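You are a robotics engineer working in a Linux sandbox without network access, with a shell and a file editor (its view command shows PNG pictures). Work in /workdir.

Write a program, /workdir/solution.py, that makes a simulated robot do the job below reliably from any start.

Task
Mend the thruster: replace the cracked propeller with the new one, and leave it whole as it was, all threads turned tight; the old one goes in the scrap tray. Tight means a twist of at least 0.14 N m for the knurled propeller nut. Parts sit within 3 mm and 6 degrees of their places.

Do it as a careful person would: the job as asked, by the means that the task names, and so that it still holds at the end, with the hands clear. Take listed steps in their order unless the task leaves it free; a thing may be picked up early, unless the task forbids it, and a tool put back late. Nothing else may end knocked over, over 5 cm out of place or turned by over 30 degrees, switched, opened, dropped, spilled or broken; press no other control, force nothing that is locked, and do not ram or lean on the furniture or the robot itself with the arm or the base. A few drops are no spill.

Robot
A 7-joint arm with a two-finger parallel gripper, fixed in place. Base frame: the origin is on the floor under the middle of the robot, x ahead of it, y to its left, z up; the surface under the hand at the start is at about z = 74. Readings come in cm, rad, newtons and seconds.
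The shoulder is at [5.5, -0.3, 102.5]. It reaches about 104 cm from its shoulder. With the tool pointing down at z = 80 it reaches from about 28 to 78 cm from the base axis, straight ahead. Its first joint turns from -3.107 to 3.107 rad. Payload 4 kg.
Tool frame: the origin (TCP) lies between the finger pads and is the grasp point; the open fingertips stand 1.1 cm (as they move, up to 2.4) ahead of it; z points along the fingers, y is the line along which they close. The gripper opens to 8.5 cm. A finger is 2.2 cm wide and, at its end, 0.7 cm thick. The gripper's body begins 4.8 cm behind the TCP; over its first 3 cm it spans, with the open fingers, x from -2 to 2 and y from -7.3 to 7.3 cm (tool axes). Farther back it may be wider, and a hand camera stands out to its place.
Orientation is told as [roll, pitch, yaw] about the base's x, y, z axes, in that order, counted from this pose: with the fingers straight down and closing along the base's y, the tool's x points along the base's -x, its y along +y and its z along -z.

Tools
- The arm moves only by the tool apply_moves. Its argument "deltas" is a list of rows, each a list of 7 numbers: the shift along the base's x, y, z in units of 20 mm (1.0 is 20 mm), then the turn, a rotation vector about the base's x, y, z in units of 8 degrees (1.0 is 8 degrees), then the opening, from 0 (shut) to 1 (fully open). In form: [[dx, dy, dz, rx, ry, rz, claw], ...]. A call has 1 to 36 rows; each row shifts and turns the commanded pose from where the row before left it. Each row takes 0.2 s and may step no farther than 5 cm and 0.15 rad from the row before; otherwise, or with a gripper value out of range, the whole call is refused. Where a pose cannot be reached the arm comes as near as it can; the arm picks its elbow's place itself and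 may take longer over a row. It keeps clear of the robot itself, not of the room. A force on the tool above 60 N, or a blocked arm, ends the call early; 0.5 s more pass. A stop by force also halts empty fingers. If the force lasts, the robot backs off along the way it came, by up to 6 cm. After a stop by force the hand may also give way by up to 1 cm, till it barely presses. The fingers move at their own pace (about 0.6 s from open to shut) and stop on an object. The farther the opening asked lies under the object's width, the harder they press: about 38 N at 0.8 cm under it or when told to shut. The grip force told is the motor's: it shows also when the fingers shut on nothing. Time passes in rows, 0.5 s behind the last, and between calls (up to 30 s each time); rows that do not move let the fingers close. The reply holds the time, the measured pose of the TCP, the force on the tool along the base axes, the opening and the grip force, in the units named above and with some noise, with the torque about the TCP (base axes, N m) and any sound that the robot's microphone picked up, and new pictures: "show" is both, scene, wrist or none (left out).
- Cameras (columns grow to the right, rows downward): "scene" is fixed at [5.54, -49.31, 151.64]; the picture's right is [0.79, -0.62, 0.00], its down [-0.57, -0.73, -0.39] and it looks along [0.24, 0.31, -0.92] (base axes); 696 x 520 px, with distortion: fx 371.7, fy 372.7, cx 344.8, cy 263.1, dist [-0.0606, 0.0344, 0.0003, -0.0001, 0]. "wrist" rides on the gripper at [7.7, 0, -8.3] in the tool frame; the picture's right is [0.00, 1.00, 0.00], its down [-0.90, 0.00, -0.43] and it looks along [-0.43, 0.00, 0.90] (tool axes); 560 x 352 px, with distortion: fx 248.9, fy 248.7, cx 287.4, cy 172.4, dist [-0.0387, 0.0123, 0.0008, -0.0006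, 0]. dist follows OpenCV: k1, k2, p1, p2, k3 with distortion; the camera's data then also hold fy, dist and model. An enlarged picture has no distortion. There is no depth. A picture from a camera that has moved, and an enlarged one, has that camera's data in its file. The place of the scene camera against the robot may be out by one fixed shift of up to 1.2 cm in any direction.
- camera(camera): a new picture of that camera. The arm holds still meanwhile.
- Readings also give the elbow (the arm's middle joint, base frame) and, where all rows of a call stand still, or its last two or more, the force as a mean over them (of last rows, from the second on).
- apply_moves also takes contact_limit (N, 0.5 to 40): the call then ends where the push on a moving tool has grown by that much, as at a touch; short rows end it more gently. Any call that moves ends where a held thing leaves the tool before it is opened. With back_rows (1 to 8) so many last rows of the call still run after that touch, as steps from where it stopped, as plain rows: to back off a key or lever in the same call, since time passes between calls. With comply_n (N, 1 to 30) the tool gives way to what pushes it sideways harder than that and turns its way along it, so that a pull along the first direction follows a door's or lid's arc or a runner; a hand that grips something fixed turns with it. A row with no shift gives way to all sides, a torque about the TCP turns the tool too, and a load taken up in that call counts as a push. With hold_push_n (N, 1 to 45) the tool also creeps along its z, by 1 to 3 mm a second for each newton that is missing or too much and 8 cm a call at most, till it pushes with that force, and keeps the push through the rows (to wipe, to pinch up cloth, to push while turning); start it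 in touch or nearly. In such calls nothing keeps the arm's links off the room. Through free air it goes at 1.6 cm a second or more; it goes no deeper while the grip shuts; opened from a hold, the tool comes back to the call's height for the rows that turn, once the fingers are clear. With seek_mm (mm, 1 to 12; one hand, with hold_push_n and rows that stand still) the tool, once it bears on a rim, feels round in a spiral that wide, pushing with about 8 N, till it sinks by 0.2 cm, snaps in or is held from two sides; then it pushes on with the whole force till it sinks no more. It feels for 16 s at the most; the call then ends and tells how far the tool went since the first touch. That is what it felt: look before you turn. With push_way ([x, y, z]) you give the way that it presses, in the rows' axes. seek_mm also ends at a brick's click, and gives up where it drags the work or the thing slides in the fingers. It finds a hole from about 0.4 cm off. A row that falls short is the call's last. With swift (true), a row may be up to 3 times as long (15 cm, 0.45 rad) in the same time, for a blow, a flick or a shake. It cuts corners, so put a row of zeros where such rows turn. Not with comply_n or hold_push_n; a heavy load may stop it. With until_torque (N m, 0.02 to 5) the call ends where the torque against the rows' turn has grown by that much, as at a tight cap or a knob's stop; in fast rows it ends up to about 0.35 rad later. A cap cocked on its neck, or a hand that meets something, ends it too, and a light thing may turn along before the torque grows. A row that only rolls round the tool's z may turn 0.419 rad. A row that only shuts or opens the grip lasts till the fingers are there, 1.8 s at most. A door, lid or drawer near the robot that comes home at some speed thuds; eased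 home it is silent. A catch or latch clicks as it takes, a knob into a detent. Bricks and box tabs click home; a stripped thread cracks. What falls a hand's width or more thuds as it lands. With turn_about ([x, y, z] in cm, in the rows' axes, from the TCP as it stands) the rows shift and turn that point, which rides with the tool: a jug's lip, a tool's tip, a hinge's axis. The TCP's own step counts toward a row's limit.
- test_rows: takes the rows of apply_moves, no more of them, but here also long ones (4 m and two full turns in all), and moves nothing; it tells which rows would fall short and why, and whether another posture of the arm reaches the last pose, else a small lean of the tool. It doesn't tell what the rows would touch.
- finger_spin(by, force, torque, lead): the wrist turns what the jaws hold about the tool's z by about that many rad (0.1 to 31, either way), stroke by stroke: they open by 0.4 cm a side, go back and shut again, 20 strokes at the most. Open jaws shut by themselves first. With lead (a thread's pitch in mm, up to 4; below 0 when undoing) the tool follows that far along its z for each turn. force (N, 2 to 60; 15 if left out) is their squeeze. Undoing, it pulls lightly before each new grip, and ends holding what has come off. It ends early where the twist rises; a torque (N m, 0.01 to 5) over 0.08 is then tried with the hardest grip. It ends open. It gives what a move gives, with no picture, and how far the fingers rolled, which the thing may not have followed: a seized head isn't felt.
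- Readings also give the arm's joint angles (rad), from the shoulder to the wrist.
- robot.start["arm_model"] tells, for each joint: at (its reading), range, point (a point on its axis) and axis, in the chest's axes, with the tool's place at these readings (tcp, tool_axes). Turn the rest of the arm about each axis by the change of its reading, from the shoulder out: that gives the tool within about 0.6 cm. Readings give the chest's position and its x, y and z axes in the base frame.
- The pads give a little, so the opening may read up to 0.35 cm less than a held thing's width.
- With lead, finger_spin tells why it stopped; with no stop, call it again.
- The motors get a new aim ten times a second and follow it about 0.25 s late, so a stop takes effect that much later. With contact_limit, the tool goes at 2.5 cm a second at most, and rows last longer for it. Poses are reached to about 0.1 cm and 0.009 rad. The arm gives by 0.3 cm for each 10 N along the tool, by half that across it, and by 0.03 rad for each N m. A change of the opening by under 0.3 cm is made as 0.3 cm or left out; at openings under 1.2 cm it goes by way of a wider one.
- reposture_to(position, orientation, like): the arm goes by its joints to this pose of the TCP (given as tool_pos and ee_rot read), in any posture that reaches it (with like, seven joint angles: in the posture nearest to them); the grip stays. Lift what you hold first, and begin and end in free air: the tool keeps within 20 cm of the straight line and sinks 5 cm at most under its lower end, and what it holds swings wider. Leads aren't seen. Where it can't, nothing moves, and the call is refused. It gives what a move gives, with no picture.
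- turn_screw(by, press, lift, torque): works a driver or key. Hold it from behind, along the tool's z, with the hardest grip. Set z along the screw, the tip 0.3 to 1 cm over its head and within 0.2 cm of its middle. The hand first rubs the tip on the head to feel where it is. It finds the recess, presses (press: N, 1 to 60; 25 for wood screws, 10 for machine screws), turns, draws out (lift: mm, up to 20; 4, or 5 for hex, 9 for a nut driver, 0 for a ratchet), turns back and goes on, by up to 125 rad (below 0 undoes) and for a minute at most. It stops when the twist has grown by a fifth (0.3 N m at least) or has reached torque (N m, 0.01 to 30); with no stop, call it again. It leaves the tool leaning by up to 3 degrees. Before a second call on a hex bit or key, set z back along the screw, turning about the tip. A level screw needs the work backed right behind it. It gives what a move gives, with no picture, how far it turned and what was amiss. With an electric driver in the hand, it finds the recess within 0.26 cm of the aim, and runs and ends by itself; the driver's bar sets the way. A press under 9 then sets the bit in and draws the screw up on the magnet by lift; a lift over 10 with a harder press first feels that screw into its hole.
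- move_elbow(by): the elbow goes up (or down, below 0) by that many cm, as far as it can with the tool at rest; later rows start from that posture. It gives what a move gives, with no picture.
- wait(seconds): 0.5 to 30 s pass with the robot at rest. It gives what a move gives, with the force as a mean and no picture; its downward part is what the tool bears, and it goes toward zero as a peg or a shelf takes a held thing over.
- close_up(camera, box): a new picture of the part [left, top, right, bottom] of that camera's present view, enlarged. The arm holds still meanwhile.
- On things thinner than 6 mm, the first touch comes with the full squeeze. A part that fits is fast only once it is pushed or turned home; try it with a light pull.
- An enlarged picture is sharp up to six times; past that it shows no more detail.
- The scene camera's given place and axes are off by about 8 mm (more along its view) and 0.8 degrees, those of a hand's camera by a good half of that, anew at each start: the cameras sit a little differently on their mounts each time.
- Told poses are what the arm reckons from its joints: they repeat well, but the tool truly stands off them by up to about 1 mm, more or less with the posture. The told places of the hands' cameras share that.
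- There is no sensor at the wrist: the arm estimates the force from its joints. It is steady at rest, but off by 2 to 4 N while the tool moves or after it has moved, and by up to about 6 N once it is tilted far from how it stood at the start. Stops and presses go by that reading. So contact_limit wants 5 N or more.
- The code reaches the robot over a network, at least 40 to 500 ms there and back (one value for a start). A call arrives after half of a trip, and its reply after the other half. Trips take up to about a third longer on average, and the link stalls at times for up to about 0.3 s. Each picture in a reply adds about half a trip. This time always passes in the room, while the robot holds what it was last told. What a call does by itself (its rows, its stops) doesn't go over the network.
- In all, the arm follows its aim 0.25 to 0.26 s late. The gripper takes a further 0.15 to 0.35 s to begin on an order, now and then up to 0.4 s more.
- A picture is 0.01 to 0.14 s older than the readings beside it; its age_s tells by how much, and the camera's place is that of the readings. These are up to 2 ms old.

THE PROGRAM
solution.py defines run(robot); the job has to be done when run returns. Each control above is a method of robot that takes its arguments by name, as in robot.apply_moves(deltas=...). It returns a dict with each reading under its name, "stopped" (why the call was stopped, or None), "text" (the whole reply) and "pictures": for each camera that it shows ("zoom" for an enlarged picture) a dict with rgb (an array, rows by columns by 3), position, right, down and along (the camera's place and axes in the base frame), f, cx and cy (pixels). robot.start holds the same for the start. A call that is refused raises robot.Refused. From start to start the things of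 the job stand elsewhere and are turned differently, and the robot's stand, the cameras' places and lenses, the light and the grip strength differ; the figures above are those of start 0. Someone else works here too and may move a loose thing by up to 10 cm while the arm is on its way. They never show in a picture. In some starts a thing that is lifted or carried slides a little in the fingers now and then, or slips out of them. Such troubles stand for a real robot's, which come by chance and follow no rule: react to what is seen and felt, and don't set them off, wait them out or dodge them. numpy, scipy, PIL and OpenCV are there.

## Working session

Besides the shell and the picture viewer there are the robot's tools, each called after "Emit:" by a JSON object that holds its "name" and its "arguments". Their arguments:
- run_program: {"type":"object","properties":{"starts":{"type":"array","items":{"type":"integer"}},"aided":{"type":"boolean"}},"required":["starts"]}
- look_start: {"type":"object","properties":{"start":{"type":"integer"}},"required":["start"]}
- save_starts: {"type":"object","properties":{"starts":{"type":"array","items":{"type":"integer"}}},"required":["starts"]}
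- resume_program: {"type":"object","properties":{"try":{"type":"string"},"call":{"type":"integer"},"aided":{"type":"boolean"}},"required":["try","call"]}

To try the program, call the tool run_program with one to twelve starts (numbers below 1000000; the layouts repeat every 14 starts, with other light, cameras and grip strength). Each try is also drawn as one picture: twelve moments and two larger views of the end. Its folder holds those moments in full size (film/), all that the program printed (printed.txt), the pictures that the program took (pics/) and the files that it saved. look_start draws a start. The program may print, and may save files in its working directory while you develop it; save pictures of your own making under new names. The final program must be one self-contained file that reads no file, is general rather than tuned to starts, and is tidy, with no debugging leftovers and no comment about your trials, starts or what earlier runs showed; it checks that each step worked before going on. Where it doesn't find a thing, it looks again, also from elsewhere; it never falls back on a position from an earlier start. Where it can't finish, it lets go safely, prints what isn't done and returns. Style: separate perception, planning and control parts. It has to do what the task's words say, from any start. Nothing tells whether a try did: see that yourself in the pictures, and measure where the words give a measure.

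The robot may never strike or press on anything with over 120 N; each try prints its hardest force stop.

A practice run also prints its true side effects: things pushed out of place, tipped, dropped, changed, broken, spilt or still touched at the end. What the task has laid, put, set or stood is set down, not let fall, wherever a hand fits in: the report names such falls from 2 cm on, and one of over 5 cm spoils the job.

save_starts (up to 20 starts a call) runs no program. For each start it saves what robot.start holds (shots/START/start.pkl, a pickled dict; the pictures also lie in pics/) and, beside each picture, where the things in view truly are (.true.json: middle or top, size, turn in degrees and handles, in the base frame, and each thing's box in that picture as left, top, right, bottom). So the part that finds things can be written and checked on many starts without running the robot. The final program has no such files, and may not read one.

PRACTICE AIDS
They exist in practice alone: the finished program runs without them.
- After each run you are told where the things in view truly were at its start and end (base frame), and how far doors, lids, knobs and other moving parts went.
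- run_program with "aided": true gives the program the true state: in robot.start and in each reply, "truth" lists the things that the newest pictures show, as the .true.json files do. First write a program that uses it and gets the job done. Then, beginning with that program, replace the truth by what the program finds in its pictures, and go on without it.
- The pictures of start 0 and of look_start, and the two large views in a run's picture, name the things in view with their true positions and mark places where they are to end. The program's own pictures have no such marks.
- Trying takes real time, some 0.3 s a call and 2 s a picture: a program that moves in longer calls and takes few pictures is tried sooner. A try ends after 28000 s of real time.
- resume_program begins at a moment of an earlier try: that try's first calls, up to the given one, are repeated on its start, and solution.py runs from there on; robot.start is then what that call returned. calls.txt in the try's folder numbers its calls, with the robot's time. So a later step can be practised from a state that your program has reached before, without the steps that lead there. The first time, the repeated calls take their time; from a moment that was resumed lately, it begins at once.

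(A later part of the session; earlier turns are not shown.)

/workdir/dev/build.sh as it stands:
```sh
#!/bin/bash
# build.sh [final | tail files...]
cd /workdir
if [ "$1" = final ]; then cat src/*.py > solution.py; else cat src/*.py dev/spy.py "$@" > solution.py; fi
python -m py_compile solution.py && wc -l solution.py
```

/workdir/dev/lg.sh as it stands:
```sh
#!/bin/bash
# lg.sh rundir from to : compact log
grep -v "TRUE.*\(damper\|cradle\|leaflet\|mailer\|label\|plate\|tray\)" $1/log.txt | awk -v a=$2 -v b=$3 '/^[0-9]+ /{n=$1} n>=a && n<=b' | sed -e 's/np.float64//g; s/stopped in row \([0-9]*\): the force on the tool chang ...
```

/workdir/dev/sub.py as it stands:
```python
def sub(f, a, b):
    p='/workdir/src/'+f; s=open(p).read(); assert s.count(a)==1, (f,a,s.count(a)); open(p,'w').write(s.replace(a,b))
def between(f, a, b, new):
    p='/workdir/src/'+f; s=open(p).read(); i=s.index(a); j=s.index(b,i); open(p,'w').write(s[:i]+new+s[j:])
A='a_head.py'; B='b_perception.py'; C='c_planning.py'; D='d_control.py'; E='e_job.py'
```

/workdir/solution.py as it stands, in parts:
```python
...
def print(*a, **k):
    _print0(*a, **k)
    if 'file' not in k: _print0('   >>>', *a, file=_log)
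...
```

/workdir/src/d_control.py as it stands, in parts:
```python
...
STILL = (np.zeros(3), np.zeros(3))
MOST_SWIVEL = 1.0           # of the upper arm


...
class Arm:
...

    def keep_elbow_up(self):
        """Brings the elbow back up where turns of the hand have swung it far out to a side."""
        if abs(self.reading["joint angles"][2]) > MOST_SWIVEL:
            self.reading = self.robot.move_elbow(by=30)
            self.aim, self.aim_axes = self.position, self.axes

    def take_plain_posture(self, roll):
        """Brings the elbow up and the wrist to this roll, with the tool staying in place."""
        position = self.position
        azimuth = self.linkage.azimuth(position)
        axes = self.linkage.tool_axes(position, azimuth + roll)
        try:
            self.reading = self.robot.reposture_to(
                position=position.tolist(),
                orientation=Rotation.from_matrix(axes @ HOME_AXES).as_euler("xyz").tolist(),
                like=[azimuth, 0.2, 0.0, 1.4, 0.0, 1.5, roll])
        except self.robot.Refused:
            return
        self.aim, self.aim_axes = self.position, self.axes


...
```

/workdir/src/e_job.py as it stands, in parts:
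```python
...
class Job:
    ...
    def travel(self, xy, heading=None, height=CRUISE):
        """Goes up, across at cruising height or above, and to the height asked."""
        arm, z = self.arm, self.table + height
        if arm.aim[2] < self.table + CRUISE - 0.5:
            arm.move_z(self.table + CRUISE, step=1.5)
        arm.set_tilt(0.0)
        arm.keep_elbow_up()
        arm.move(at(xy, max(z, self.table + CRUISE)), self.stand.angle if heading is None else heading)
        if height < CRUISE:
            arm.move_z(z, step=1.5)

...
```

```bash
cd /workdir; python - <<'P'
import sys; sys.path.insert(0,'dev')
from sub import *
between(D,'    def keep_elbow_up(self):','    def take_plain_posture','')
sub(D,'''MOST_SWIVEL = 1.0           # of the upper arm
''','')
sub(E,'''        arm.keep_elbow_up()
''','')
P
for s in 3 7; do echo == $s; grep -n ">>>" runs/030_start$s/log.txt | cut -c1-120 | tail -14; done; dev/lg.sh runs/030_start3 330 520 220 | grep -v "travel\|settle\|set_opening" | head -120
```

```text
== 3
571:   >>> INJECT new propeller at [-6.6  9.3] 17.1
575:   >>> The new propeller: it left the fingers; looking again
702:   >>> Done: fit the new propeller
733:   >>> INJECT washer at [-0.1  0. ] 17.0
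737:   >>> The washer: it left the fingers; looking again
747:   >>> The washer: the fingers did not close on it; looking again
1004:   >>> The washer: it is no longer there; looking again
1028:   >>> The washer: it is no longer there; looking again
1072:   >>> The washer: the fingers met something on their way down; looking again
1168:   >>> Done: put the washer back
1207:   >>> INJECT propeller nut at [ -3.5 -15.5] 15.6
1211:   >>> The propeller nut: it left the fingers; looking again
1292:   >>> Done: tighten the nut
1359:   >>> Done: put the cone back
== 7
221:   >>> Done: take the washer off
288:   >>> Done: scrap the cracked propeller
349:   >>> Done: fit the new propeller
387:   >>> INJECT washer at [  6.6 -10.5] 14.2
391:   >>> The washer: it left the fingers; looking again
645:   >>> Done: put the washer back
675:   >>> INJECT propeller nut at [ -6.1 -10.6] 12.9
679:   >>> The propeller nut: it left the fingers; looking again
864:   >>> Done: tighten the nut
901:   >>> INJECT spinner cone at [0. 0.] 17.0
905:   >>> The spinner cone: it left the fingers; looking again
919:   >>> The spinner cone: the fingers did not close on it; looking again
1090:   >>> The spinner cone: it is no longer there; looking again
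1183:   >>> Done: put the cone back
331 look<look_over<sight camera 
 find_widely ['washer'] ([ 58.816, -11.253]), angle=0.0, score=0.925, tipped=0)
332 close_up<see_closely<see_loose close_up {'box': [242, 100, 336, 158]}
 find_closely ['washer'] ([ 58.822, -11.321]), angle=0.0, score=0.954, tipped=0)
335 move<hover<pick_up {'cl': 8.0} t 847.5 [58.79, -11.38, 79.19] [-0.002, -0.003, 1.569] F [-0.2, 1.2, 0.4] w 3.25 j 0.396 -1.056 
 hover ['washer'] None
336 close_up<see_closely<see_loose close_up {'box': [225, 151, 355, 234]}
 find_closely ['washer'] ([ 58.81 , -11.289]), angle=0.0, score=0.908, tipped=0)
343 move<take_hold<pick_up {'cl': 6.0} t 858.1 [58.79, -11.24, 76.49] [-0.002, -0.003, 1.569] F [0.9, 0.9, 0.4] w 3.25 j 0.379 -1.045 
345 move<pick_up t 861.6 [58.76, -11.29, 78.55] [-0.004, -0.003, 1.569] F [1.0, 1.5, -0.6] w 2.2 j 0.391 -1.054 
 >>> INJECT washer at [-0.1 0. ] 17.0
 >>> The washer: it left the fingers; looking again
352 move<hover<take_off {'cl': 8.0} t 876.0 [68.79, -19.97, 87.27] [0.0, 0.002, 1.576] F [0.7, 2.2, -0.7] w 3.2 j 0.422 -1.091 
 hover ['washer'] None
355 move<take_hold<take_off {'cl': 6.0} t 880.7 [68.8, -19.92, 84.58] [0.0, 0.002, 1.576] F [1.4, 1.2, 1.3] w 3.2 j 0.417 -1.084 
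 >>> The washer: the fingers did not close on it; looking again
361 look<look_over<sight camera 
 TRUE blue clamp washer [66.3, -18.2, 75.4] -90.0 0 rel [ -2.41 1.72 -18.57]
 find_widely ['washer'] ([ 71.422, -23.939]), angle=0.0, score=0.711, tipped=0)
 find_widely ['washer'] ([ 71.347, -24.003]), angle=0.0, score=0.696, tipped=0)
362 close_up<see_closely<see_loose close_up {'box': [218, 66, 312, 125]}
 find_closely ['washer'] ([ 71.045, -23.482]), angle=0.0, score=0.246, tipped=0)
 find_closely ['washer'] ([ 70.942, -23.448]), angle=0.0, score=0.228, tipped=0)
 find_fallen ['washer'] ([ 70.942, -23.448]), angle=0.0, score=0.263, tipped=2)
 find_widely ['washer'] ([ 65.858, -17.738]), angle=0.0, score=0.605, tipped=0)
 find_widely ['washer'] ([ 66.002, -18.102]), angle=0.0, score=0.590, tipped=0)
363 close_up<see_closely<see_loose close_up {'box': [266, 117, 359, 176]}
 find_closely ['washer'] ([ 66.288, -18.22 ]), angle=0.0, score=0.478, tipped=0)
 find_closely ['washer'] ([ 66.304, -18.223]), angle=0.0, score=0.397, tipped=0)
 find_fallen ['washer'] ([ 66.28 , -18.441]), angle=(2.926), score=0.562, tipped=1)
366 look<look_over<sight camera 
 find_widely ['washer'] ([ 66.133, -17.718]), angle=0.0, score=0.793, tipped=0)
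 find_widely ['washer'] ([ 66.175, -18.048]), angle=0.0, score=0.795, tipped=0)
367 close_up<see_closely<see_loose close_up {'box': [243, 106, 337, 164]}
 find_closely ['washer'] ([ 66.245, -18.162]), angle=0.0, score=0.770, tipped=0)
 find_closely ['washer'] ([ 66.253, -18.174]), angle=0.0, score=0.522, tipped=0)
 find_fallen ['washer'] ([ 66.245, -18.162]), angle=0.0, score=0.770, tipped=0)
 slide ['washer'] [ 62.245 -18.162]
370 move<feel_down<slide_clear {'cl': 7.0} t 907.7 [65.28, -17.51, 79.4] [-0.002, 0.004, 0.267] F [1.7, 2.3, 0.7] w 0.0 j 0.66 -2.222 
371 move<feel_down<slide_clear {'cl': 5.0} t 910.1 [65.33, -17.52, 78.89] [-0.003, 0.004, 0.269] F [1.2, 2.1, 0.8] w 0.0 j 0.656 -2.22 TOUCH7 
372 move<feel_down<slide_clear t 911.3 [65.3, -17.51, 79.14] [-0.003, 0.004, 0.269] F [1.5, 1.6, 0.6] w 0.0 j 0.658 -2.22 
373 move<feel_down<slide_clear {'cl': 5.0} t 913.4 [65.34, -17.48, 78.93] [-0.003, 0.004, 0.269] F [1.4, 2.0, 0.4] w 0.0 j 0.656 -2.22 TOUCH5 
374 move<slide_clear<pick_up t 914.5 [65.35, -17.52, 78.91] [-0.01, -0.002, 0.267] F [-1.2, 2.2, 6.3] w 0.0 j 0.656 -2.218 
375 move<slide_clear<pick_up t 918.3 [61.24, -17.49, 78.48] [-0.003, 0.002, 0.267] F [1.5, 1.9, -0.2] w 0.0 j 0.649 -2.143 
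376 move<slide_clear<pick_up t 920.0 [61.29, -17.44, 80.44] [-0.003, 0.002, 0.269] F [1.3, 1.7, 0.3] w 0.0 j 0.663 -2.155 
380 look<look_over<sight camera 
 find_widely ['washer'] ([ 66.519, -17.808]), angle=0.0, score=0.806, tipped=0)
 find_widely ['washer'] ([ 66.375, -18.112]), angle=0.0, score=0.857, tipped=0)
381 close_up<see_closely<see_loose close_up {'box': [206, 103, 299, 162]}
 find_closely ['washer'] ([ 66.279, -18.167]), angle=0.0, score=0.875, tipped=0)
 find_closely ['washer'] ([ 66.27 , -18.169]), angle=0.0, score=0.566, tipped=0)
 find_fallen ['washer'] ([ 66.279, -18.167]), angle=0.0, score=0.875, tipped=0)
384 look<look_over<sight camera 
 find_widely ['washer'] ([ 66.18 , -17.761]), angle=0.0, score=0.797, tipped=0)
 find_widely ['washer'] ([ 66.214, -18.066]), angle=0.0, score=0.793, tipped=0)
385 close_up<see_closely<see_loose close_up {'box': [242, 104, 336, 162]}
 find_closely ['washer'] ([ 66.272, -18.193]), angle=0.0, score=0.791, tipped=0)
 find_closely ['washer'] ([ 66.274, -18.199]), angle=0.0, score=0.529, tipped=0)
 find_fallen ['washer'] ([ 66.272, -18.193]), angle=0.0, score=0.791, tipped=0)
 slide ['washer'] [ 62.272 -18.193]
388 move<feel_down<slide_clear {'cl': 7.0} t 945.9 [65.25, -17.47, 79.33] [-0.003, 0.002, 0.264] F [0.4, 1.6, 0.4] w 0.0 j 0.618 -2.244 
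389 move<feel_down<slide_clear {'cl': 5.0} t 948.1 [65.28, -17.51, 78.9] [-0.005, 0.002, 0.264] F [0.6, 1.6, 1.3] w 0.0 j 0.616 -2.243 TOUCH6 
390 move<feel_down<slide_clear t 949.3 [65.28, -17.53, 79.15] [-0.005, 0.002, 0.264] F [1.6, 0.2, 0.5] w 0.0 j 0.618 -2.243 
391 move<feel_down<slide_clear {'cl': 5.0} t 951.2 [65.27, -17.51, 78.9] [-0.005, 0.002, 0.264] F [0.6, 1.4, 1.1] w 0.0 j 0.616 -2.243 TOUCH5 
392 move<slide_clear<pick_up t 952.4 [65.28, -17.53, 78.88] [-0.01, -0.004, 0.264] F [-1.9, 2.4, 6.2] w 0.0 j 0.616 -2.239 
393 move<slide_clear<pick_up t 956.1 [61.26, -17.46, 78.53] [-0.003, 0.002, 0.264] F [0.0, 1.7, 0.1] w 0.0 j 0.611 -2.169 
394 move<slide_clear<pick_up t 957.9 [61.24, -17.5, 80.43] [-0.005, 0.0, 0.264] F [1.3, 2.1, -0.6] w 0.0 j 0.623 -2.18 
398 look<look_over<sight camera 
 find_widely ['washer'] ([ 66.499, -17.857]), angle=0.0, score=0.796, tipped=0)
 find_widely ['washer'] ([ 66.35 , -18.159]), angle=0.0, score=0.849, tipped=0)
399 close_up<see_closely<see_loose close_up {'box': [207, 103, 300, 162]}
 find_closely ['washer'] ([ 66.244, -18.206]), angle=0.0, score=0.883, tipped=0)
 find_closely ['washer'] ([ 66.248, -18.22 ]), angle=0.0, score=0.580, tipped=0)
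 find_fallen ['washer'] ([ 66.244, -18.206]), angle=0.0, score=0.883, tipped=0)
402 look<look_over<sight camera 
 find_widely ['washer'] ([ 66.194, -17.754]), angle=0.0, score=0.799, tipped=0)
 find_widely ['washer'] ([ 66.228, -18.079]), angle=0.0, score=0.803, tipped=0)
403 close_up<see_closely<see_loose close_up {'box': [242, 103, 336, 162]}
 find_closely ['washer'] ([ 66.284, -18.168]), angle=0.0, score=0.793, tipped=0)
 find_closely ['washer'] ([ 66.292, -18.178]), angle=0.0, score=0.533, tipped=0)
 find_fallen ['washer'] ([ 66.284, -18.168]), angle=0.0, score=0.793, tipped=0)
 slide ['washer'] [ 62.284 -18.168]
406 move<feel_down<slide_clear {'cl': 7.0} t 983.8 [65.21, -17.42, 79.34] [0.0, 0.004, 0.269] F [0.6, 0.9, 0.2] w 0.0 j 0.586 -2.255 
407 move<feel_down<slide_clear {'cl': 5.0} t 986.2 [65.19, -17.4, 78.86] [-0.003, 0.0, 0.267] F [0.6, 2.1, -0.6] w 0.0 j 0.585 -2.251 TOUCH7 
408 move<feel_down<slide_clear t 987.4 [65.19, -17.44, 79.07] [-0.003, -0.002, 0.267] F [1.3, 2.0, -0.1] w 0.0 j 0.586 -2.251 
409 move<feel_down<slide_clear {'cl': 5.0} t 989.4 [65.18, -17.41, 78.86] [-0.003, -0.002, 0.267] F [0.9, 2.5, 1.4] w 0.0 j 0.585 -2.251 TOUCH5 
410 move<slide_clear<pick_up t 990.6 [65.18, -17.42, 78.84] [-0.009, -0.004, 0.265] F [-3.0, 4.0, 6.9] w 0.0 j 0.586 -2.253 
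411 move<slide_clear<pick_up t 994.3 [61.2, -17.38, 78.42] [-0.002, 0.002, 0.267] F [0.9, 1.5, 0.0] w 0.0 j 0.579 -2.185 
412 move<slide_clear<pick_up t 996.0 [61.14, -17.33, 80.37] [-0.002, 0.003, 0.267] F [0.4, 1.6, -0.3] w 0.0 j 0.593 -2.196 
416 look<look_over<sight camera 
 find_widely ['washer'] ([ 66.508, -17.826]), angle=0.0, score=0.787, tipped=0)
 find_widely ['washer'] ([ 66.358, -18.119]), angle=0.0, score=0.845, tipped=0)
417 close_up<see_closely<see_loose close_up {'box': [206, 102, 300, 161]}
 find_closely ['washer'] ([ 66.254, -18.191]), angle=0.0, score=0.882, tipped=0)
 find_closely ['washer'] ([ 66.247, -18.199]), angle=0.0, score=0.577, tipped=0)
 find_fallen ['washer'] ([ 66.254, -18.191]), angle=0.0, score=0.882, tipped=0)
420 look<look_over<sight camera 
 find_widely ['washer'] ([ 66.2 , -17.759]), angle=0.0, score=0.799, tipped=0)
 find_widely ['washer'] ([ 66.228, -18.074]), angle=0.0, score=0.809, tipped=0)
421 close_up<see_closely<see_loose close_up {'box': [242, 103, 335, 162]}
 find_closely ['washer'] ([ 66.287, -18.191]), angle=0.0, score=0.801, tipped=0)
 find_closely ['washer'] ([ 66.292, -18.205]), angle=0.0, score=0.530, tipped=0)
 find_fallen ['washer'] ([ 66.287, -18.191]), angle=0.0, score=0.801, tipped=0)
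 slide ['washer'] [ 62.287 -18.191]
424 move<feel_down<slide_clear {'cl': 7.0} t 1021.8 [65.11, -17.39, 79.33] [0.002, 0.0, 0.267] F [-0.4, 1.5, 1.1] w 0.0 j 0.565 -2.264 
425 move<feel_down<slide_clear {'cl': 5.0} t 1024.4 [65.19, -17.44, 78.83] [-0.007, -0.005, 0.265] F [1.0, 1.2, -0.6] w 0.0 j 0.564 -2.262 TOUCH8 
426 move<feel_down<slide_clear t 1025.5 [65.13, -17.36, 78.96] [0.002, 0.005, 0.264] F [-0.3, 0.9, 0.5] w 0.0 j 0.565 -2.269 
427 move<feel_down<slide_clear {'cl': 5.0} t 1027.5 [65.06, -17.42, 78.56] [0.002, 0.004, 0.265] F [-0.1, 1.9, 0.0] w 0.0 j 0.562 -2.264 TOUCH6 
428 move<feel_down<slide_clear {'cl': 5.0} t 1029.2 [65.09, -17.42, 78.6] [-0.004, 0.0, 0.262] F [1.1, 2.7, 0.6] w 0.0 j 0.564 -2.265 TOUCH4 
429 move<feel_down<slide_clear t 1030.3 [65.15, -17.39, 78.74] [-0.002, 0.002, 0.262] F [1.2, 0.7, 0.4] w 0.0 j 0.565 -2.269 
430 move<feel_down<slide_clear {'cl': 5.0} t 1032.0 [65.19, -17.37, 78.79] [-0.004, 0.002, 0.262] F [-0.3, 0.3, 1.4] w 0.0 j 0.565 -2.269 TOUCH4 
431 move<slide_clear<pick_up t 1033.1 [65.1, -17.46, 78.55] [-0.007, -0.002, 0.26] F [-4.7, 1.0, 9.3] w 0.0 j 0.565 -2.267 
432 move<slide_clear<pick_up t 1036.8 [61.09, -17.35, 78.36] [-0.002, 0.002, 0.262] F [0.4, 2.0, 0.0] w 0.0 j 0.559 -2.199 
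433 move<slide_clear<pick_up t 1038.5 [61.08, -17.39, 80.28] [-0.002, 0.002, 0.262] F [1.3, 1.6, -0.6] w 0.0 j 0.571 -2.208 
437 look<look_over<sight camera 
 find_widely ['washer'] ([ 66.501, -17.842]), angle=0.0, score=0.796, tipped=0)
 find_widely ['washer'] ([ 66.349, -18.149]), angle=0.0, score=0.852, tipped=0)
438 close_up<see_closely<see_loose close_up {'box': [205, 103, 298, 161]}
 find_closely ['washer'] ([ 66.246, -18.198]), angle=0.0, score=0.879, tipped=0)
 find_closely ['washer'] ([ 66.247, -18.209]), angle=0.0, score=0.571, tipped=0)
```

```bash
cd /workdir; dev/build.sh final; python -m pyflakes solution.py 2>&1 | head; awk 'length>100' solution.py | wc -l; awk 'length>110' solution.py; python - <<'P'
import re,ast,collections
s=open('/workdir/solution.py').read(); t=ast.parse(s)
names=[]
for n in ast.walk(t):
    if isinstance(n,(ast.FunctionDef,ast.ClassDef)): names.append(n.name)
for n in t.body:
    if isinstance(n,ast.Assign): names+= [x.id for x in n.targets if isinstance(x,ast.Name)]
for n in set(names):
    if len(re.findall(r'\b'+n+r'\b',s))<2: print('unused',n)
P
grep -n -i "truth\|open(\|pickle\|trial\|debug" solution.py; cp -r src dev/src_v4
```

```text
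1346 solution.py
python3.13: No module named pyflakes
31
unused run
```

Emit:
{"name": "run_program", "arguments": {"starts": [300,301,302,303,304,305,306,307,308,309,310,311], "aided": false}}

```text
start 300: the program ran to its end; ended at 855 s after 273 calls; force stops 0; side effects: none; picture: runs/032_start300/film.png
truly, at the start (base frame, cm): new propeller middle [37.8, -53.8, 74.5], turned -43.0 degrees; blue clamp washer middle [31.0, -59.3, 82.5], turned -135.0 degrees; knurled propeller nut middle [31.0, -59.3, 83.6], turned -135.0 degrees; yellow spinner cone middle [31.0, -59.3, 85.6], turned -135.0 degrees; cracked propeller middle [31.0, -59.3, 81.5], turned -135.0 degrees; scrap tray top [16.2, -71.6, 74.4], turned -39.0 degrees; address label middle [65.8, -30.5, 81.5], turned -135.0 degrees
truly, at the end (base frame, cm): new propeller middle [30.9, -59.2, 81.5], turned 44.0 degrees; blue clamp washer middle [31.0, -59.3, 82.5], turned -135.0 degrees; knurled propeller nut middle [31.0, -59.3, 83.6], turned -136.0 degrees; yellow spinner cone middle [31.0, -59.3, 85.6], turned -135.0 degrees; cracked propeller middle [16.3, -71.7, 74.9], turned -39.0 degrees; scrap tray top [16.2, -71.6, 74.4], turned -39.0 degrees; scrap tray middle [16.2, -71.6, 75.2], turned -39.0 degrees; thruster leaflet middle [48.2, -80.4, 87.3], turned -129.0 degrees
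Done: find the thruster
Done: take the cone off
Done: unscrew the nut
Done: take the washer off
Done: scrap the cracked propeller
Done: fit the new propeller
Done: put the washer back
Done: tighten the nut
Done: put the cone back

start 301: the program ran to its end; ended at 820 s after 264 calls; force stops 0; side effects: none; picture: runs/032_start301/film.png
truly, at the start (base frame, cm): new propeller middle [42.2, -52.2, 74.5], turned 171.0 degrees; knurled propeller nut middle [31.0, -59.3, 83.6], turned -135.0 degrees; yellow spinner cone middle [31.0, -59.3, 85.6], turned -135.0 degrees; cracked propeller middle [31.0, -59.3, 81.5], turned -135.0 degrees; scrap tray top [19.0, -70.9, 74.4], turned -21.0 degrees; address label middle [65.8, -30.5, 81.5], turned -135.0 degrees; teal mailer right inner wall middle [70.5, -17.0, 74.1], turned to 0.0 degrees (shut 90.0, open 0.0)
truly, at the end (base frame, cm): new propeller middle [30.9, -59.2, 81.5], turned -136.0 degrees; blue clamp washer middle [31.0, -59.3, 82.5], turned 3.0 degrees; knurled propeller nut middle [31.0, -59.3, 83.6], turned -138.0 degrees; yellow spinner cone middle [31.0, -59.3, 85.6], turned -135.0 degrees; cracked propeller middle [18.9, -70.9, 74.9], turned -21.0 degrees; scrap tray top [19.0, -70.9, 74.4], turned -21.0 degrees; scrap tray middle [19.0, -70.9, 75.2], turned -21.0 degrees; blue rubber damper middle [2.3, -78.0, 75.3], turned -135.0 degrees; blue rubber damper middle [6.6, -82.2, 75.3], turned -135.0 degrees; thruster leaflet middle [53.6, -76.4, 87.3], turned -136.0 degrees
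truly, parts that move: teal mailer right inner wall turns from 90 (shut) to 0 (open) degrees: 0 at the start, 0 to 0 on the way, 0 at the end
Done: find the thruster
Done: take the cone off
Done: unscrew the nut
Done: take the washer off
Done: scrap the cracked propeller
Done: fit the new propeller
The washer: it is no longer there; looking again
Done: put the washer back
Done: tighten the nut
Done: put the cone back

start 302: the program ran to its end; ended at 775 s after 259 calls; force stops 0; side effects: none; picture: runs/032_start302/film.png
truly, at the start (base frame, cm): new propeller middle [43.8, -30.8, 74.5], turned -117.0 degrees; blue clamp washer middle [34.5, -55.7, 82.5], turned -135.0 degrees; knurled propeller nut middle [34.5, -55.7, 83.6], turned -135.0 degrees; yellow spinner cone middle [34.5, -55.7, 85.6], turned -135.0 degrees; cracked propeller middle [34.5, -55.7, 81.5], turned -135.0 degrees; scrap tray top [17.1, -72.5, 74.4], turned -41.0 degrees
truly, at the end (base frame, cm): new propeller middle [34.5, -55.7, 81.5], turned -135.0 degrees; blue clamp washer middle [34.6, -55.7, 82.5], turned -135.0 degrees; knurled propeller nut middle [34.5, -55.7, 83.6], turned -136.0 degrees; yellow spinner cone middle [34.5, -55.7, 85.6], turned -135.0 degrees; cracked propeller middle [17.0, -72.5, 74.9], turned -41.0 degrees; scrap tray top [17.1, -72.5, 74.4], turned -41.0 degrees; scrap tray middle [17.1, -72.5, 75.2], turned -41.0 degrees; thruster leaflet middle [57.4, -66.2, 87.3], turned -150.0 degrees; blue rubber damper middle [5.9, -74.5, 75.3], turned -135.0 degrees; blue rubber damper middle [10.1, -78.7, 75.3], turned -135.0 degrees
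truly, parts that move: teal mailer right inner wall turns from 90 (shut) to 0 (open) degrees: 0 at the start, 0 to 0 on the way, 0 at the end; teal mailer right wall top turns from 90 (shut) to 0 (open) degrees: 0 at the start, 0 to 0 on the way, 0 at the end; teal mailer right front ear turns from 90 (shut) to 0 (open) degrees: -0 at the start, -0 to -0 on the way, -0 at the end; teal mailer right outer wall turns from 90 (shut) to 0 (open) degrees: -0 at the start, -0 to -0 on the way, -0 at the end; teal mailer right back ear turns from 90 (shut) to 0 (open) degrees: 0 at the start, 0 to 0 on the way, 0 at the end
Done: find the thruster
Done: take the cone off
Done: unscrew the nut
Done: take the washer off
Done: scrap the cracked propeller
Done: fit the new propeller
Done: put the washer back
Done: tighten the nut
Done: put the cone back

start 303: the program ran to its end; ended at 749 s after 257 calls; force stops 0; side effects: none; picture: runs/032_start303/film.png
truly, at the start (base frame, cm): new propeller middle [32.4, -40.2, 74.5], turned 41.0 degrees; knurled propeller nut middle [27.4, -62.8, 83.6], turned -135.0 degrees; yellow spinner cone middle [27.4, -62.8, 85.6], turned -135.0 degrees; cracked propeller middle [27.4, -62.8, 81.5], turned -135.0 degrees; scrap tray top [17.8, -71.6, 74.4], turned -33.0 degrees
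truly, at the end (base frame, cm): new propeller middle [27.4, -62.8, 81.5], turned 45.0 degrees; blue clamp washer middle [27.4, -62.8, 82.5], turned -135.0 degrees; knurled propeller nut middle [27.4, -62.8, 83.6], turned 45.0 degrees; yellow spinner cone middle [27.4, -62.8, 85.6], turned -114.0 degrees; cracked propeller middle [17.9, -71.7, 74.9], turned -39.0 degrees; scrap tray top [17.8, -71.6, 74.4], turned -33.0 degrees; scrap tray middle [17.8, -71.6, 75.2], turned -33.0 degrees; blue rubber damper middle [-1.2, -81.5, 75.3], turned -135.0 degrees; blue rubber damper middle [3.0, -85.8, 75.3], turned -135.0 degrees; thruster leaflet middle [50.6, -78.1, 87.3], turned -141.0 degrees
truly, parts that move: teal mailer right inner wall turns from 90 (shut) to 0 (open) degrees: 0 at the start, 0 to 0 on the way, 0 at the end; teal mailer right wall top turns from 90 (shut) to 0 (open) degrees: 0 at the start, 0 to 0 on the way, 0 at the end
Done: find the thruster
Done: take the cone off
Done: unscrew the nut
Done: take the washer off
Done: scrap the cracked propeller
Done: fit the new propeller
Done: put the washer back
Done: tighten the nut
Done: put the cone back

start 304: the program ran to its end; ended at 772 s after 246 calls; force stops 0; side effects: none; picture: runs/032_start304/film.png
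truly, at the start (base frame, cm): new propeller middle [42.0, -42.0, 74.5], turned -103.0 degrees; blue clamp washer middle [34.5, -55.7, 82.5], turned -135.0 degrees; knurled propeller nut middle [34.5, -55.7, 83.6], turned -135.0 degrees; yellow spinner cone middle [34.5, -55.7, 85.6], turned -135.0 degrees; cracked propeller middle [34.5, -55.7, 81.5], turned -135.0 degrees; scrap tray top [21.8, -73.9, 74.4], turned -51.0 degrees; address label middle [69.3, -26.9, 81.5], turned -135.0 degrees
truly, at the end (base frame, cm): new propeller middle [34.5, -55.8, 81.5], turned -135.0 degrees; blue clamp washer middle [34.4, -55.8, 82.5], turned -135.0 degrees; knurled propeller nut middle [34.5, -55.7, 83.6], turned 45.0 degrees; yellow spinner cone middle [34.5, -55.7, 85.6], turned -135.0 degrees; cracked propeller middle [21.8, -73.9, 74.9], turned -50.0 degrees; scrap tray top [21.8, -73.9, 74.4], turned -51.0 degrees; scrap tray middle [21.8, -73.9, 75.2], turned -51.0 degrees; thruster leaflet middle [54.6, -64.2, 87.3], turned -132.0 degrees
truly, parts that move: teal mailer right inner wall turns from 90 (shut) to 0 (open) degrees: 0 at the start, 0 to 0 on the way, 0 at the end
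Done: find the thruster
Done: take the cone off
Done: unscrew the nut
Done: take the washer off
Done: scrap the cracked propeller
Done: fit the new propeller
Done: put the washer back
Done: tighten the nut
Done: put the cone back

start 305: the program ran to its end; ended at 831 s after 257 calls; force stops 0; side effects: none; picture: runs/032_start305/film.png
truly, at the start (base frame, cm): new propeller middle [56.4, 1.0, 74.5], turned -176.0 degrees; blue clamp washer middle [58.8, -10.0, 82.5], turned -90.0 degrees; knurled propeller nut middle [58.8, -10.0, 83.6], turned -90.0 degrees; yellow spinner cone middle [58.8, -10.0, 85.6], turned -90.0 degrees; cracked propeller middle [58.8, -10.0, 81.5], turned -90.0 degrees; scrap tray top [51.4, -22.5, 74.4], turned -30.0 degrees; scrap tray middle [51.4, -22.5, 75.2], turned -30.0 degrees
truly, at the end (base frame, cm): new propeller middle [58.9, -10.0, 81.5], turned 90.0 degrees; blue clamp washer middle [58.8, -10.0, 82.5], turned -90.0 degrees; knurled propeller nut middle [58.8, -10.0, 83.6], turned -114.0 degrees; yellow spinner cone middle [58.8, -10.0, 85.6], turned -115.0 degrees; cracked propeller middle [51.4, -22.6, 74.9], turned -30.0 degrees; scrap tray top [51.4, -22.5, 74.4], turned -30.0 degrees; scrap tray middle [51.4, -22.5, 75.2], turned -30.0 degrees; blue rubber damper middle [51.8, -43.5, 75.3], turned -90.0 degrees; blue rubber damper middle [57.8, -43.5, 75.3], turned -90.0 degrees; thruster leaflet middle [85.6, 0.6, 87.3], turned -91.0 degrees
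Done: find the thruster
Done: take the cone off
Done: unscrew the nut
Done: take the washer off
Done: scrap the cracked propeller
Done: fit the new propeller
Done: put the washer back
Done: tighten the nut
Done: put the cone back

start 306: the program ran to its end; ended at 779 s after 245 calls; force stops 0; side effects: none; picture: runs/032_start306/film.png
truly, at the start (base frame, cm): new propeller middle [27.9, -44.9, 74.5], turned 58.0 degrees; blue clamp washer middle [34.5, -55.7, 82.5], turned -135.0 degrees; knurled propeller nut middle [34.5, -55.7, 83.6], turned -135.0 degrees; yellow spinner cone middle [34.5, -55.7, 85.6], turned -135.0 degrees; cracked propeller middle [34.5, -55.7, 81.5], turned -135.0 degrees; scrap tray top [17.5, -62.9, 74.4], turned -40.0 degrees; address label middle [69.3, -26.9, 81.5], turned -135.0 degrees
truly, at the end (base frame, cm): new propeller middle [34.5, -55.8, 81.5], turned 44.0 degrees; blue clamp washer middle [34.5, -55.7, 82.5], turned -135.0 degrees; knurled propeller nut middle [34.5, -55.7, 83.6], turned -157.0 degrees; yellow spinner cone middle [34.5, -55.7, 85.6], turned -135.0 degrees; cracked propeller middle [17.5, -63.2, 74.9], turned -40.0 degrees; scrap tray top [17.5, -62.9, 74.4], turned -40.0 degrees; scrap tray middle [17.5, -62.9, 75.2], turned -40.0 degrees; blue rubber damper middle [5.9, -74.5, 75.3], turned -135.0 degrees; blue rubber damper middle [10.1, -78.7, 75.3], turned -135.0 degrees; thruster leaflet middle [49.5, -79.1, 87.3], turned -134.0 degrees
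Done: find the thruster
Done: take the cone off
Done: unscrew the nut
Done: take the washer off
Done: scrap the cracked propeller
Done: fit the new propeller
Done: put the washer back
Done: tighten the nut
Done: put the cone back

start 307: the program ran to its end; ended at 765 s after 251 calls; force stops 0; side effects: none; picture: runs/032_start307/film.png
truly, at the start (base frame, cm): new propeller middle [53.8, -42.6, 74.5], turned 8.0 degrees; blue clamp washer middle [38.0, -52.2, 82.5], turned -135.0 degrees; knurled propeller nut middle [38.0, -52.2, 83.6], turned -135.0 degrees; yellow spinner cone middle [38.0, -52.2, 85.6], turned -135.0 degrees; cracked propeller middle [38.0, -52.2, 81.5], turned -135.0 degrees; scrap tray top [28.8, -63.0, 74.4], turned -15.0 degrees
truly, at the end (base frame, cm): new propeller middle [38.0, -52.2, 81.5], turned 44.0 degrees; blue clamp washer middle [38.1, -52.2, 82.5], turned -135.0 degrees; knurled propeller nut middle [38.0, -52.2, 83.6], turned -138.0 degrees; yellow spinner cone middle [38.0, -52.2, 85.6], turned -135.0 degrees; cracked propeller middle [28.8, -63.3, 74.9], turned -15.0 degrees; scrap tray top [28.9, -63.0, 74.4], turned -15.0 degrees; scrap tray middle [28.9, -63.0, 75.2], turned -15.0 degrees; blue rubber damper middle [9.4, -70.9, 75.3], turned -135.0 degrees; blue rubber damper middle [13.6, -75.2, 75.3], turned -135.0 degrees; thruster leaflet middle [61.1, -67.1, 87.3], turned -129.0 degrees
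truly, parts that move: teal mailer right inner wall turns from 90 (shut) to 0 (open) degrees: 0 at the start, 0 to 0 on the way, 0 at the end; teal mailer right wall top turns from 90 (shut) to 0 (open) degrees: 0 at the start, 0 to 0 on the way, 0 at the end
Done: find the thruster
Done: take the cone off
Done: unscrew the nut
Done: take the washer off
Done: scrap the cracked propeller
Done: fit the new propeller
Done: put the washer back
Done: tighten the nut
Done: put the cone back

start 308: the program ran to its end; ended at 856 s after 260 calls; force stops 0; side effects: none; picture: runs/032_start308/film.png
truly, at the start (base frame, cm): new propeller middle [58.3, -38.7, 74.5], turned -173.0 degrees; blue clamp washer middle [45.1, -52.2, 82.5], turned -135.0 degrees; knurled propeller nut middle [45.1, -52.2, 83.6], turned -135.0 degrees; yellow spinner cone middle [45.1, -52.2, 85.6], turned -135.0 degrees; cracked propeller middle [45.1, -52.2, 81.5], turned -135.0 degrees; scrap tray top [32.5, -67.6, 74.4], turned -42.0 degrees
truly, at the end (base frame, cm): new propeller middle [45.2, -52.2, 81.5], turned -135.0 degrees; blue clamp washer middle [45.1, -52.3, 82.5], turned -135.0 degrees; knurled propeller nut middle [45.1, -52.2, 83.6], turned -156.0 degrees; yellow spinner cone middle [45.1, -52.2, 85.6], turned -136.0 degrees; cracked propeller middle [32.6, -67.7, 74.9], turned -42.0 degrees; scrap tray top [32.5, -67.6, 74.4], turned -42.0 degrees; scrap tray middle [32.5, -67.6, 75.2], turned -42.0 degrees; blue rubber damper middle [16.5, -70.9, 75.3], turned -135.0 degrees; blue rubber damper middle [20.7, -75.2, 75.3], turned -135.0 degrees; thruster leaflet middle [63.1, -71.9, 87.3], turned -135.0 degrees
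truly, parts that move: teal mailer right inner wall turns from 90 (shut) to 0 (open) degrees: 0 at the start, 0 to 0 on the way, 0 at the end; teal mailer right wall top turns from 90 (shut) to 0 (open) degrees: 0 at the start, 0 to 0 on the way, 0 at the end
Done: find the thruster
Done: take the cone off
Done: unscrew the nut
Done: take the washer off
Done: scrap the cracked propeller
Done: fit the new propeller
Done: put the washer back
Done: tighten the nut
Done: put the cone back

start 309: the program ran to its end; ended at 763 s after 249 calls; force stops 0; side effects: none; picture: runs/032_start309/film.png
truly, at the start (base frame, cm): new propeller middle [18.9, -50.4, 74.5], turned 30.0 degrees; blue clamp washer middle [23.9, -59.3, 82.5], turned -135.0 degrees; knurled propeller nut middle [23.9, -59.3, 83.6], turned -135.0 degrees; yellow spinner cone middle [23.9, -59.3, 85.6], turned -135.0 degrees; cracked propeller middle [23.9, -59.3, 81.5], turned -135.0 degrees; scrap tray top [7.7, -72.9, 74.4], turned -55.0 degrees
truly, at the end (base frame, cm): new propeller middle [23.9, -59.3, 81.5], turned 45.0 degrees; blue clamp washer middle [23.9, -59.3, 82.5], turned -135.0 degrees; knurled propeller nut middle [23.9, -59.3, 83.6], turned 48.0 degrees; yellow spinner cone middle [23.9, -59.3, 85.6], turned -135.0 degrees; cracked propeller middle [7.6, -72.9, 74.9], turned -55.0 degrees; scrap tray top [7.7, -72.9, 74.4], turned -55.0 degrees; scrap tray middle [7.7, -72.9, 75.2], turned -55.0 degrees; blue rubber damper middle [-4.7, -78.0, 75.3], turned -135.0 degrees; blue rubber damper middle [-0.5, -82.2, 75.3], turned -135.0 degrees; thruster leaflet middle [44.4, -78.2, 87.3], turned -134.0 degrees
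Done: find the thruster
Done: take the cone off
Done: unscrew the nut
Done: take the washer off
Done: scrap the cracked propeller
Done: fit the new propeller
Done: put the washer back
Done: tighten the nut
Done: put the cone back

start 310: the program ran to its end; ended at 788 s after 245 calls; force stops 0; side effects: none; picture: runs/032_start310/film.png
truly, at the start (base frame, cm): new propeller middle [38.2, 47.5, 74.5], turned 88.0 degrees; blue clamp washer middle [55.7, 41.6, 82.5], turned -45.0 degrees; knurled propeller nut middle [55.7, 41.6, 83.6], turned -45.0 degrees; yellow spinner cone middle [55.7, 41.6, 85.6], turned -45.0 degrees; cracked propeller middle [55.7, 41.6, 81.5], turned -45.0 degrees; scrap tray top [58.1, 23.8, 74.4], turned 17.0 degrees
truly, at the end (base frame, cm): new propeller middle [55.8, 41.6, 81.5], turned 135.0 degrees; blue clamp washer middle [55.8, 41.6, 82.5], turned -45.0 degrees; knurled propeller nut middle [55.7, 41.6, 83.6], turned -45.0 degrees; yellow spinner cone middle [55.7, 41.6, 85.6], turned -45.0 degrees; cracked propeller middle [58.2, 23.9, 74.9], turned 17.0 degrees; scrap tray top [58.1, 23.8, 74.4], turned 17.0 degrees; scrap tray middle [58.1, 23.8, 75.2], turned 17.0 degrees; blue rubber damper middle [78.7, 17.2, 75.3], turned -45.0 degrees; thruster leaflet middle [71.1, 65.1, 87.3], turned -40.0 degrees
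truly, parts that move: teal mailer right inner wall turns from 90 (shut) to 0 (open) degrees: 0 at the start, 0 to 0 on the way, 0 at the end; teal mailer right wall top turns from 90 (shut) to 0 (open) degrees: 0 at the start, 0 to 0 on the way, 0 at the end
Done: find the thruster
Done: take the cone off
Done: unscrew the nut
Done: take the washer off
Done: scrap the cracked propeller
Done: fit the new propeller
Done: put the washer back
Done: tighten the nut
Done: put the cone back

start 311: the program ran to its end; ended at 1098 s after 718 calls; force stops 0; side effects: none; picture: runs/032_start311/film.png
truly, at the start (base frame, cm): new propeller middle [75.4, -16.1, 74.5], turned 87.0 degrees; blue clamp washer middle [68.8, -20.0, 82.5], turned -90.0 degrees; knurled propeller nut middle [68.8, -20.0, 83.6], turned -90.0 degrees; yellow spinner cone middle [68.8, -20.0, 85.6], turned -90.0 degrees; cracked propeller middle [68.8, -20.0, 81.5], turned -90.0 degrees; scrap tray top [63.6, -34.5, 74.4], turned -17.0 degrees
truly, at the end (base frame, cm): new propeller middle [68.8, -20.0, 81.5], turned 90.0 degrees; blue clamp washer middle [68.9, -20.0, 82.5], turned -89.0 degrees; knurled propeller nut middle [54.3, -12.0, 75.3], turned 0.0 degrees; yellow spinner cone middle [57.9, -21.0, 75.3], turned -90.0 degrees; cracked propeller middle [63.7, -34.7, 74.9], turned -17.0 degrees; scrap tray top [63.6, -34.5, 74.4], turned -17.0 degrees; scrap tray middle [63.6, -34.5, 75.2], turned -17.0 degrees; blue rubber damper middle [61.8, -53.5, 75.3], turned -90.0 degrees; blue rubber damper middle [67.8, -53.5, 75.3], turned -90.0 degrees; thruster leaflet middle [96.9, -20.4, 87.3], turned -86.0 degrees
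truly, parts that move: teal mailer right inner wall turns from 90 (shut) to 0 (open) degrees: 0 at the start, 0 to 0 on the way, 0 at the end; teal mailer right wall top turns from 90 (shut) to 0 (open) degrees: 0 at the start, 0 to 0 on the way, 0 at the end; teal mailer right outer wall turns from 90 (shut) to 0 (open) degrees: -0 at the start, -0 to -0 on the way, -0 at the end; teal mailer right front ear turns from 90 (shut) to 0 (open) degrees: -0 at the start, -0 to -0 on the way, -0 at the end; teal mailer right back ear turns from 90 (shut) to 0 (open) degrees: 0 at the start, 0 to 0 on the way, 0 at the end; teal mailer right lid wing turns from 90 (shut) to 0 (open) degrees: 0 at the start, 0 to 0 on the way, 0 at the end; teal mailer front wall turns from 90 (shut) to 0 (open) degrees: 0 at the start, 0 to 0 on the way, 0 at the end
Done: find the thruster
Done: take the cone off
Done: unscrew the nut
Done: take the washer off
Done: scrap the cracked propeller
Done: fit the new propeller
Done: put the washer back
The propeller nut: it left the fingers; looking again
The propeller nut: it is no longer there; looking again
The propeller nut: the propeller nut was not found; looking again
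The propeller nut: the fingers did not close on it; looking again
The propeller nut: it is no longer there; looking again
The propeller nut: the propeller nut was not found; looking again
The propeller nut: the fingers did not close on it; looking again
The propeller nut: it is no longer there; looking again
Stopped: the propeller nut could not be brought to its place. Not done: tighten the nut, put the cone back.
```

View /workdir/runs/032_start311/film.png

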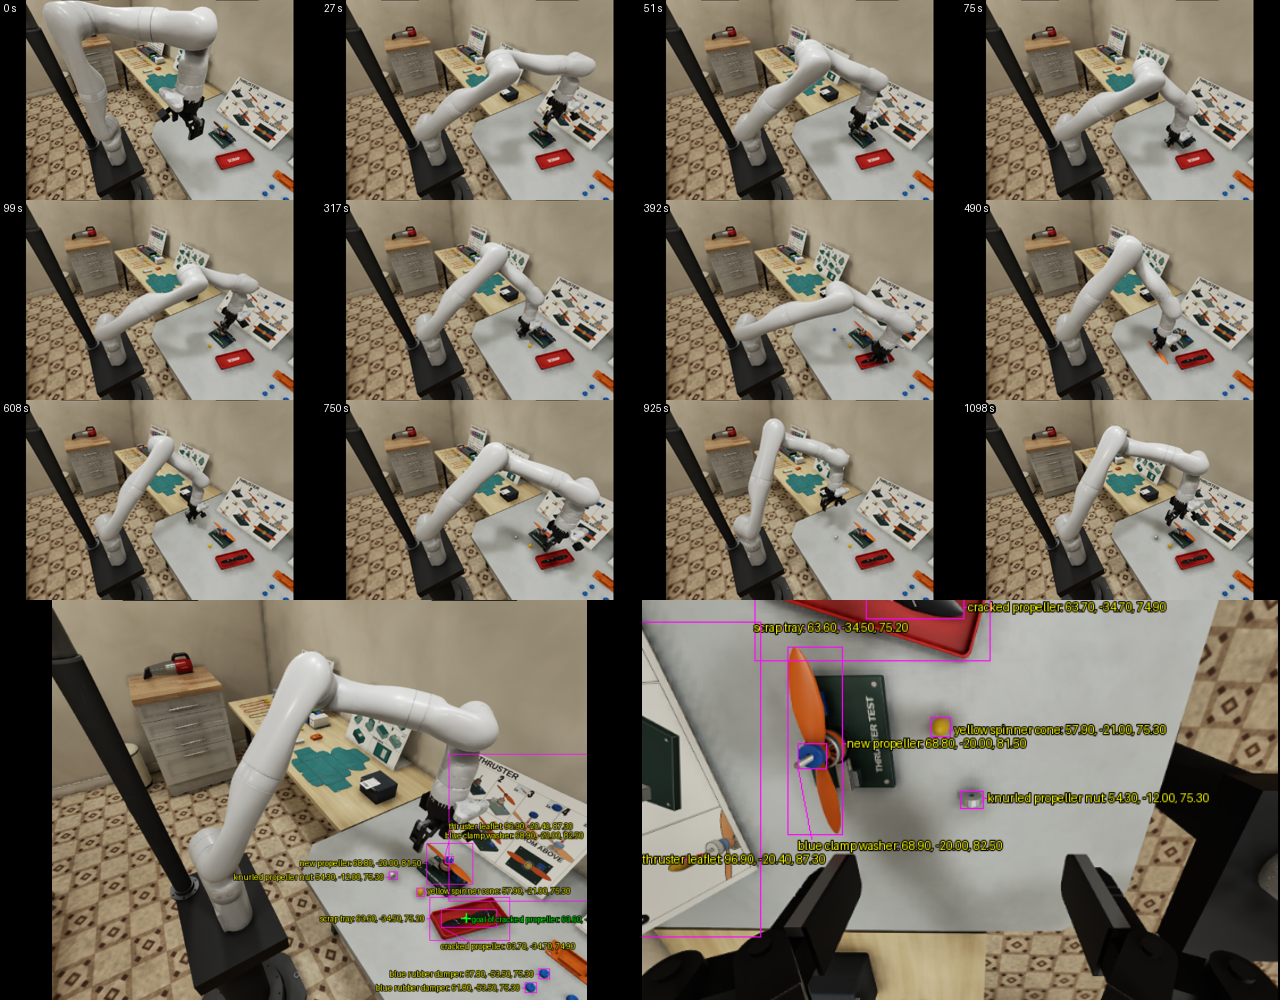

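```bash
cd /workdir; ls runs/032_start311/pics | grep -v json | wc -l; ls runs/032_start311/pics | grep -v json | sed -n 30,70p | tr '\n' ' '; cat dev/pf.py dev/off.py dev/mont.py; grep -n "camera\|close_up" runs/032_start311/calls.txt | sed -n 30,60p
```

```text
294
200_zoom.png 208_zoom.png 218_zoom.png 220_wrist.png 223_wrist.png 224_zoom.png 228_zoom.png 239_zoom.png 248_zoom.png 251_wrist.png 252_zoom.png 257_zoom.png 273_wrist.png 274_zoom.png 277_wrist.png 278_zoom.png 279_zoom.png 280_zoom.png 285_zoom.png 289_wrist.png 290_zoom.png 291_zoom.png 292_zoom.png 295_wrist.png 296_zoom.png 299_wrist.png 300_zoom.png 301_zoom.png 302_zoom.png 306_zoom.png 323_wrist.png 364_wrist.png 365_zoom.png 366_zoom.png 367_zoom.png 370_wrist.png 371_zoom.png 372_zoom.png 373_zoom.png 376_wrist.png 377_zoom.png import re,glob
def picfiles(d):
    """call number -> picture file"""
    L=open(d+'/log.txt').read().split('\n')
    cams=[int(l.split()[0]) for l in L if re.match(r'\d+ \S* (camera|close_up)',l)]
    files=sorted(f for f in glob.glob(d+'/pics/*.png') if '/000_' not in f)
    return dict(zip(cams,files))
def closeups(d,name,tag='pick_up'):
    L=open(d+'/log.txt').read().split('\n'); F=picfiles(d); out=[]; tilt=None; n=None; last=''
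    for l in L:
        if re.match(r'\d+ ',l): n=int(l.split()[0]); last=l
        if 'TRUE' in l and name in l: tilt=l.split(']')[1].split()[1]
        if 'find_closely' in l and name in l and tag in last: out.append((F[n],tilt))
    return out
import json,glob,pickle,time,sys
src=''.join(open('/workdir/src/'+f).read() for f in sorted(__import__('os').listdir('/workdir/src')) if f.endswith('.py'))
exec(compile(src,'main','exec'))
np.set_printoptions(precision=3,suppress=True,linewidth=200)
def pic(path):
    j=json.load(open(path[:-4]+'.json')); j['rgb']=cv2.imread(path)[:,:,::-1].copy(); return j
def truths(k):
    t={}
    for c in ('scene','wrist'):
        for o in json.load(open(f'/workdir/shots/{k}/pics/000_{c}.true.json'))['things']: t[o['name']]=o
    return t
def centre_of(v,z):
    h,w=v.rgb.shape[:2]; d=np.r_[(np.array([w/2,h/2])-v.middle)/v.focal,1]@v.axes
    return v.origin[:2]+d[:2]*(z-v.origin[2])/d[2]
def last_state(d):
    f=open(d+'/states.pkl','rb'); s=None
    try:
        while True: s=pickle.load(f)[1]
    except EOFError: return s
import sys
from PIL import Image, ImageDraw
out=sys.argv[1]; cols=int(sys.argv[2]); fs=sys.argv[3:]
ims=[Image.open(f).convert('RGB') for f in fs]
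w=max(i.width for i in ims);h=max(i.height for i in ims)
rows=(len(ims)+cols-1)//cols
W=Image.new('RGB',(w*cols,h*rows))
for k,(i,f) in enumerate(zip(ims,fs)):
    ImageDraw.Draw(i).text((3,3),f[-34:],fill=(255,0,255))
    W.paste(i,(w*(k%cols),h*(k//cols)))
W.save(out)
189:189 517.4 s close_up
191:191 518.6 s camera
194:194 523.3 s camera
195:195 523.6 s close_up
199:199 532.1 s close_up
209:209 546.9 s close_up
218:218 561.0 s close_up
221:221 565.3 s camera
222:222 565.7 s close_up
226:226 574.0 s close_up
242:242 595.0 s camera
243:243 595.5 s close_up
246:246 598.6 s camera
247:247 599.1 s close_up
248:248 599.6 s close_up
249:249 600.1 s close_up
253:253 608.5 s close_up
257:257 614.0 s camera
258:258 614.4 s close_up
259:259 614.9 s close_up
260:260 615.4 s close_up
263:263 618.3 s camera
264:264 618.7 s close_up
267:267 621.5 s camera
268:268 622.0 s close_up
269:269 622.4 s close_up
270:270 623.0 s close_up
274:274 631.8 s close_up
290:290 657.2 s camera
329:329 726.4 s camera
330:330 726.8 s close_up
```

```bash
cd /workdir; P=runs/032_start311/pics; python dev/mont.py /tmp/m.png 3 $P/273_wrist.png $P/274_zoom.png $P/277_wrist.png $P/278_zoom.png $P/279_zoom.png $P/280_zoom.png $P/285_zoom.png $P/289_wrist.png $P/290_zoom.png; sed -n 225,243p runs/032_start311/calls.txt | tr '\n' ';'
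```

```text
225 573.8 s apply_moves;226 574.0 s close_up;227 575.1 s apply_moves;228 576.5 s apply_moves;229 577.4 s apply_moves;230 578.7 s apply_moves;231 579.6 s apply_moves;232 581.0 s apply_moves;233 583.3 s apply_moves;234 584.6 s apply_moves;235 586.3 s apply_moves;236 588.9 s apply_moves;237 589.6 s apply_moves;238 590.7 s apply_moves;239 592.0 s apply_moves;240 593.1 s apply_moves;241 594.8 s apply_moves;242 595.0 s camera;243 595.5 s close_up;
```

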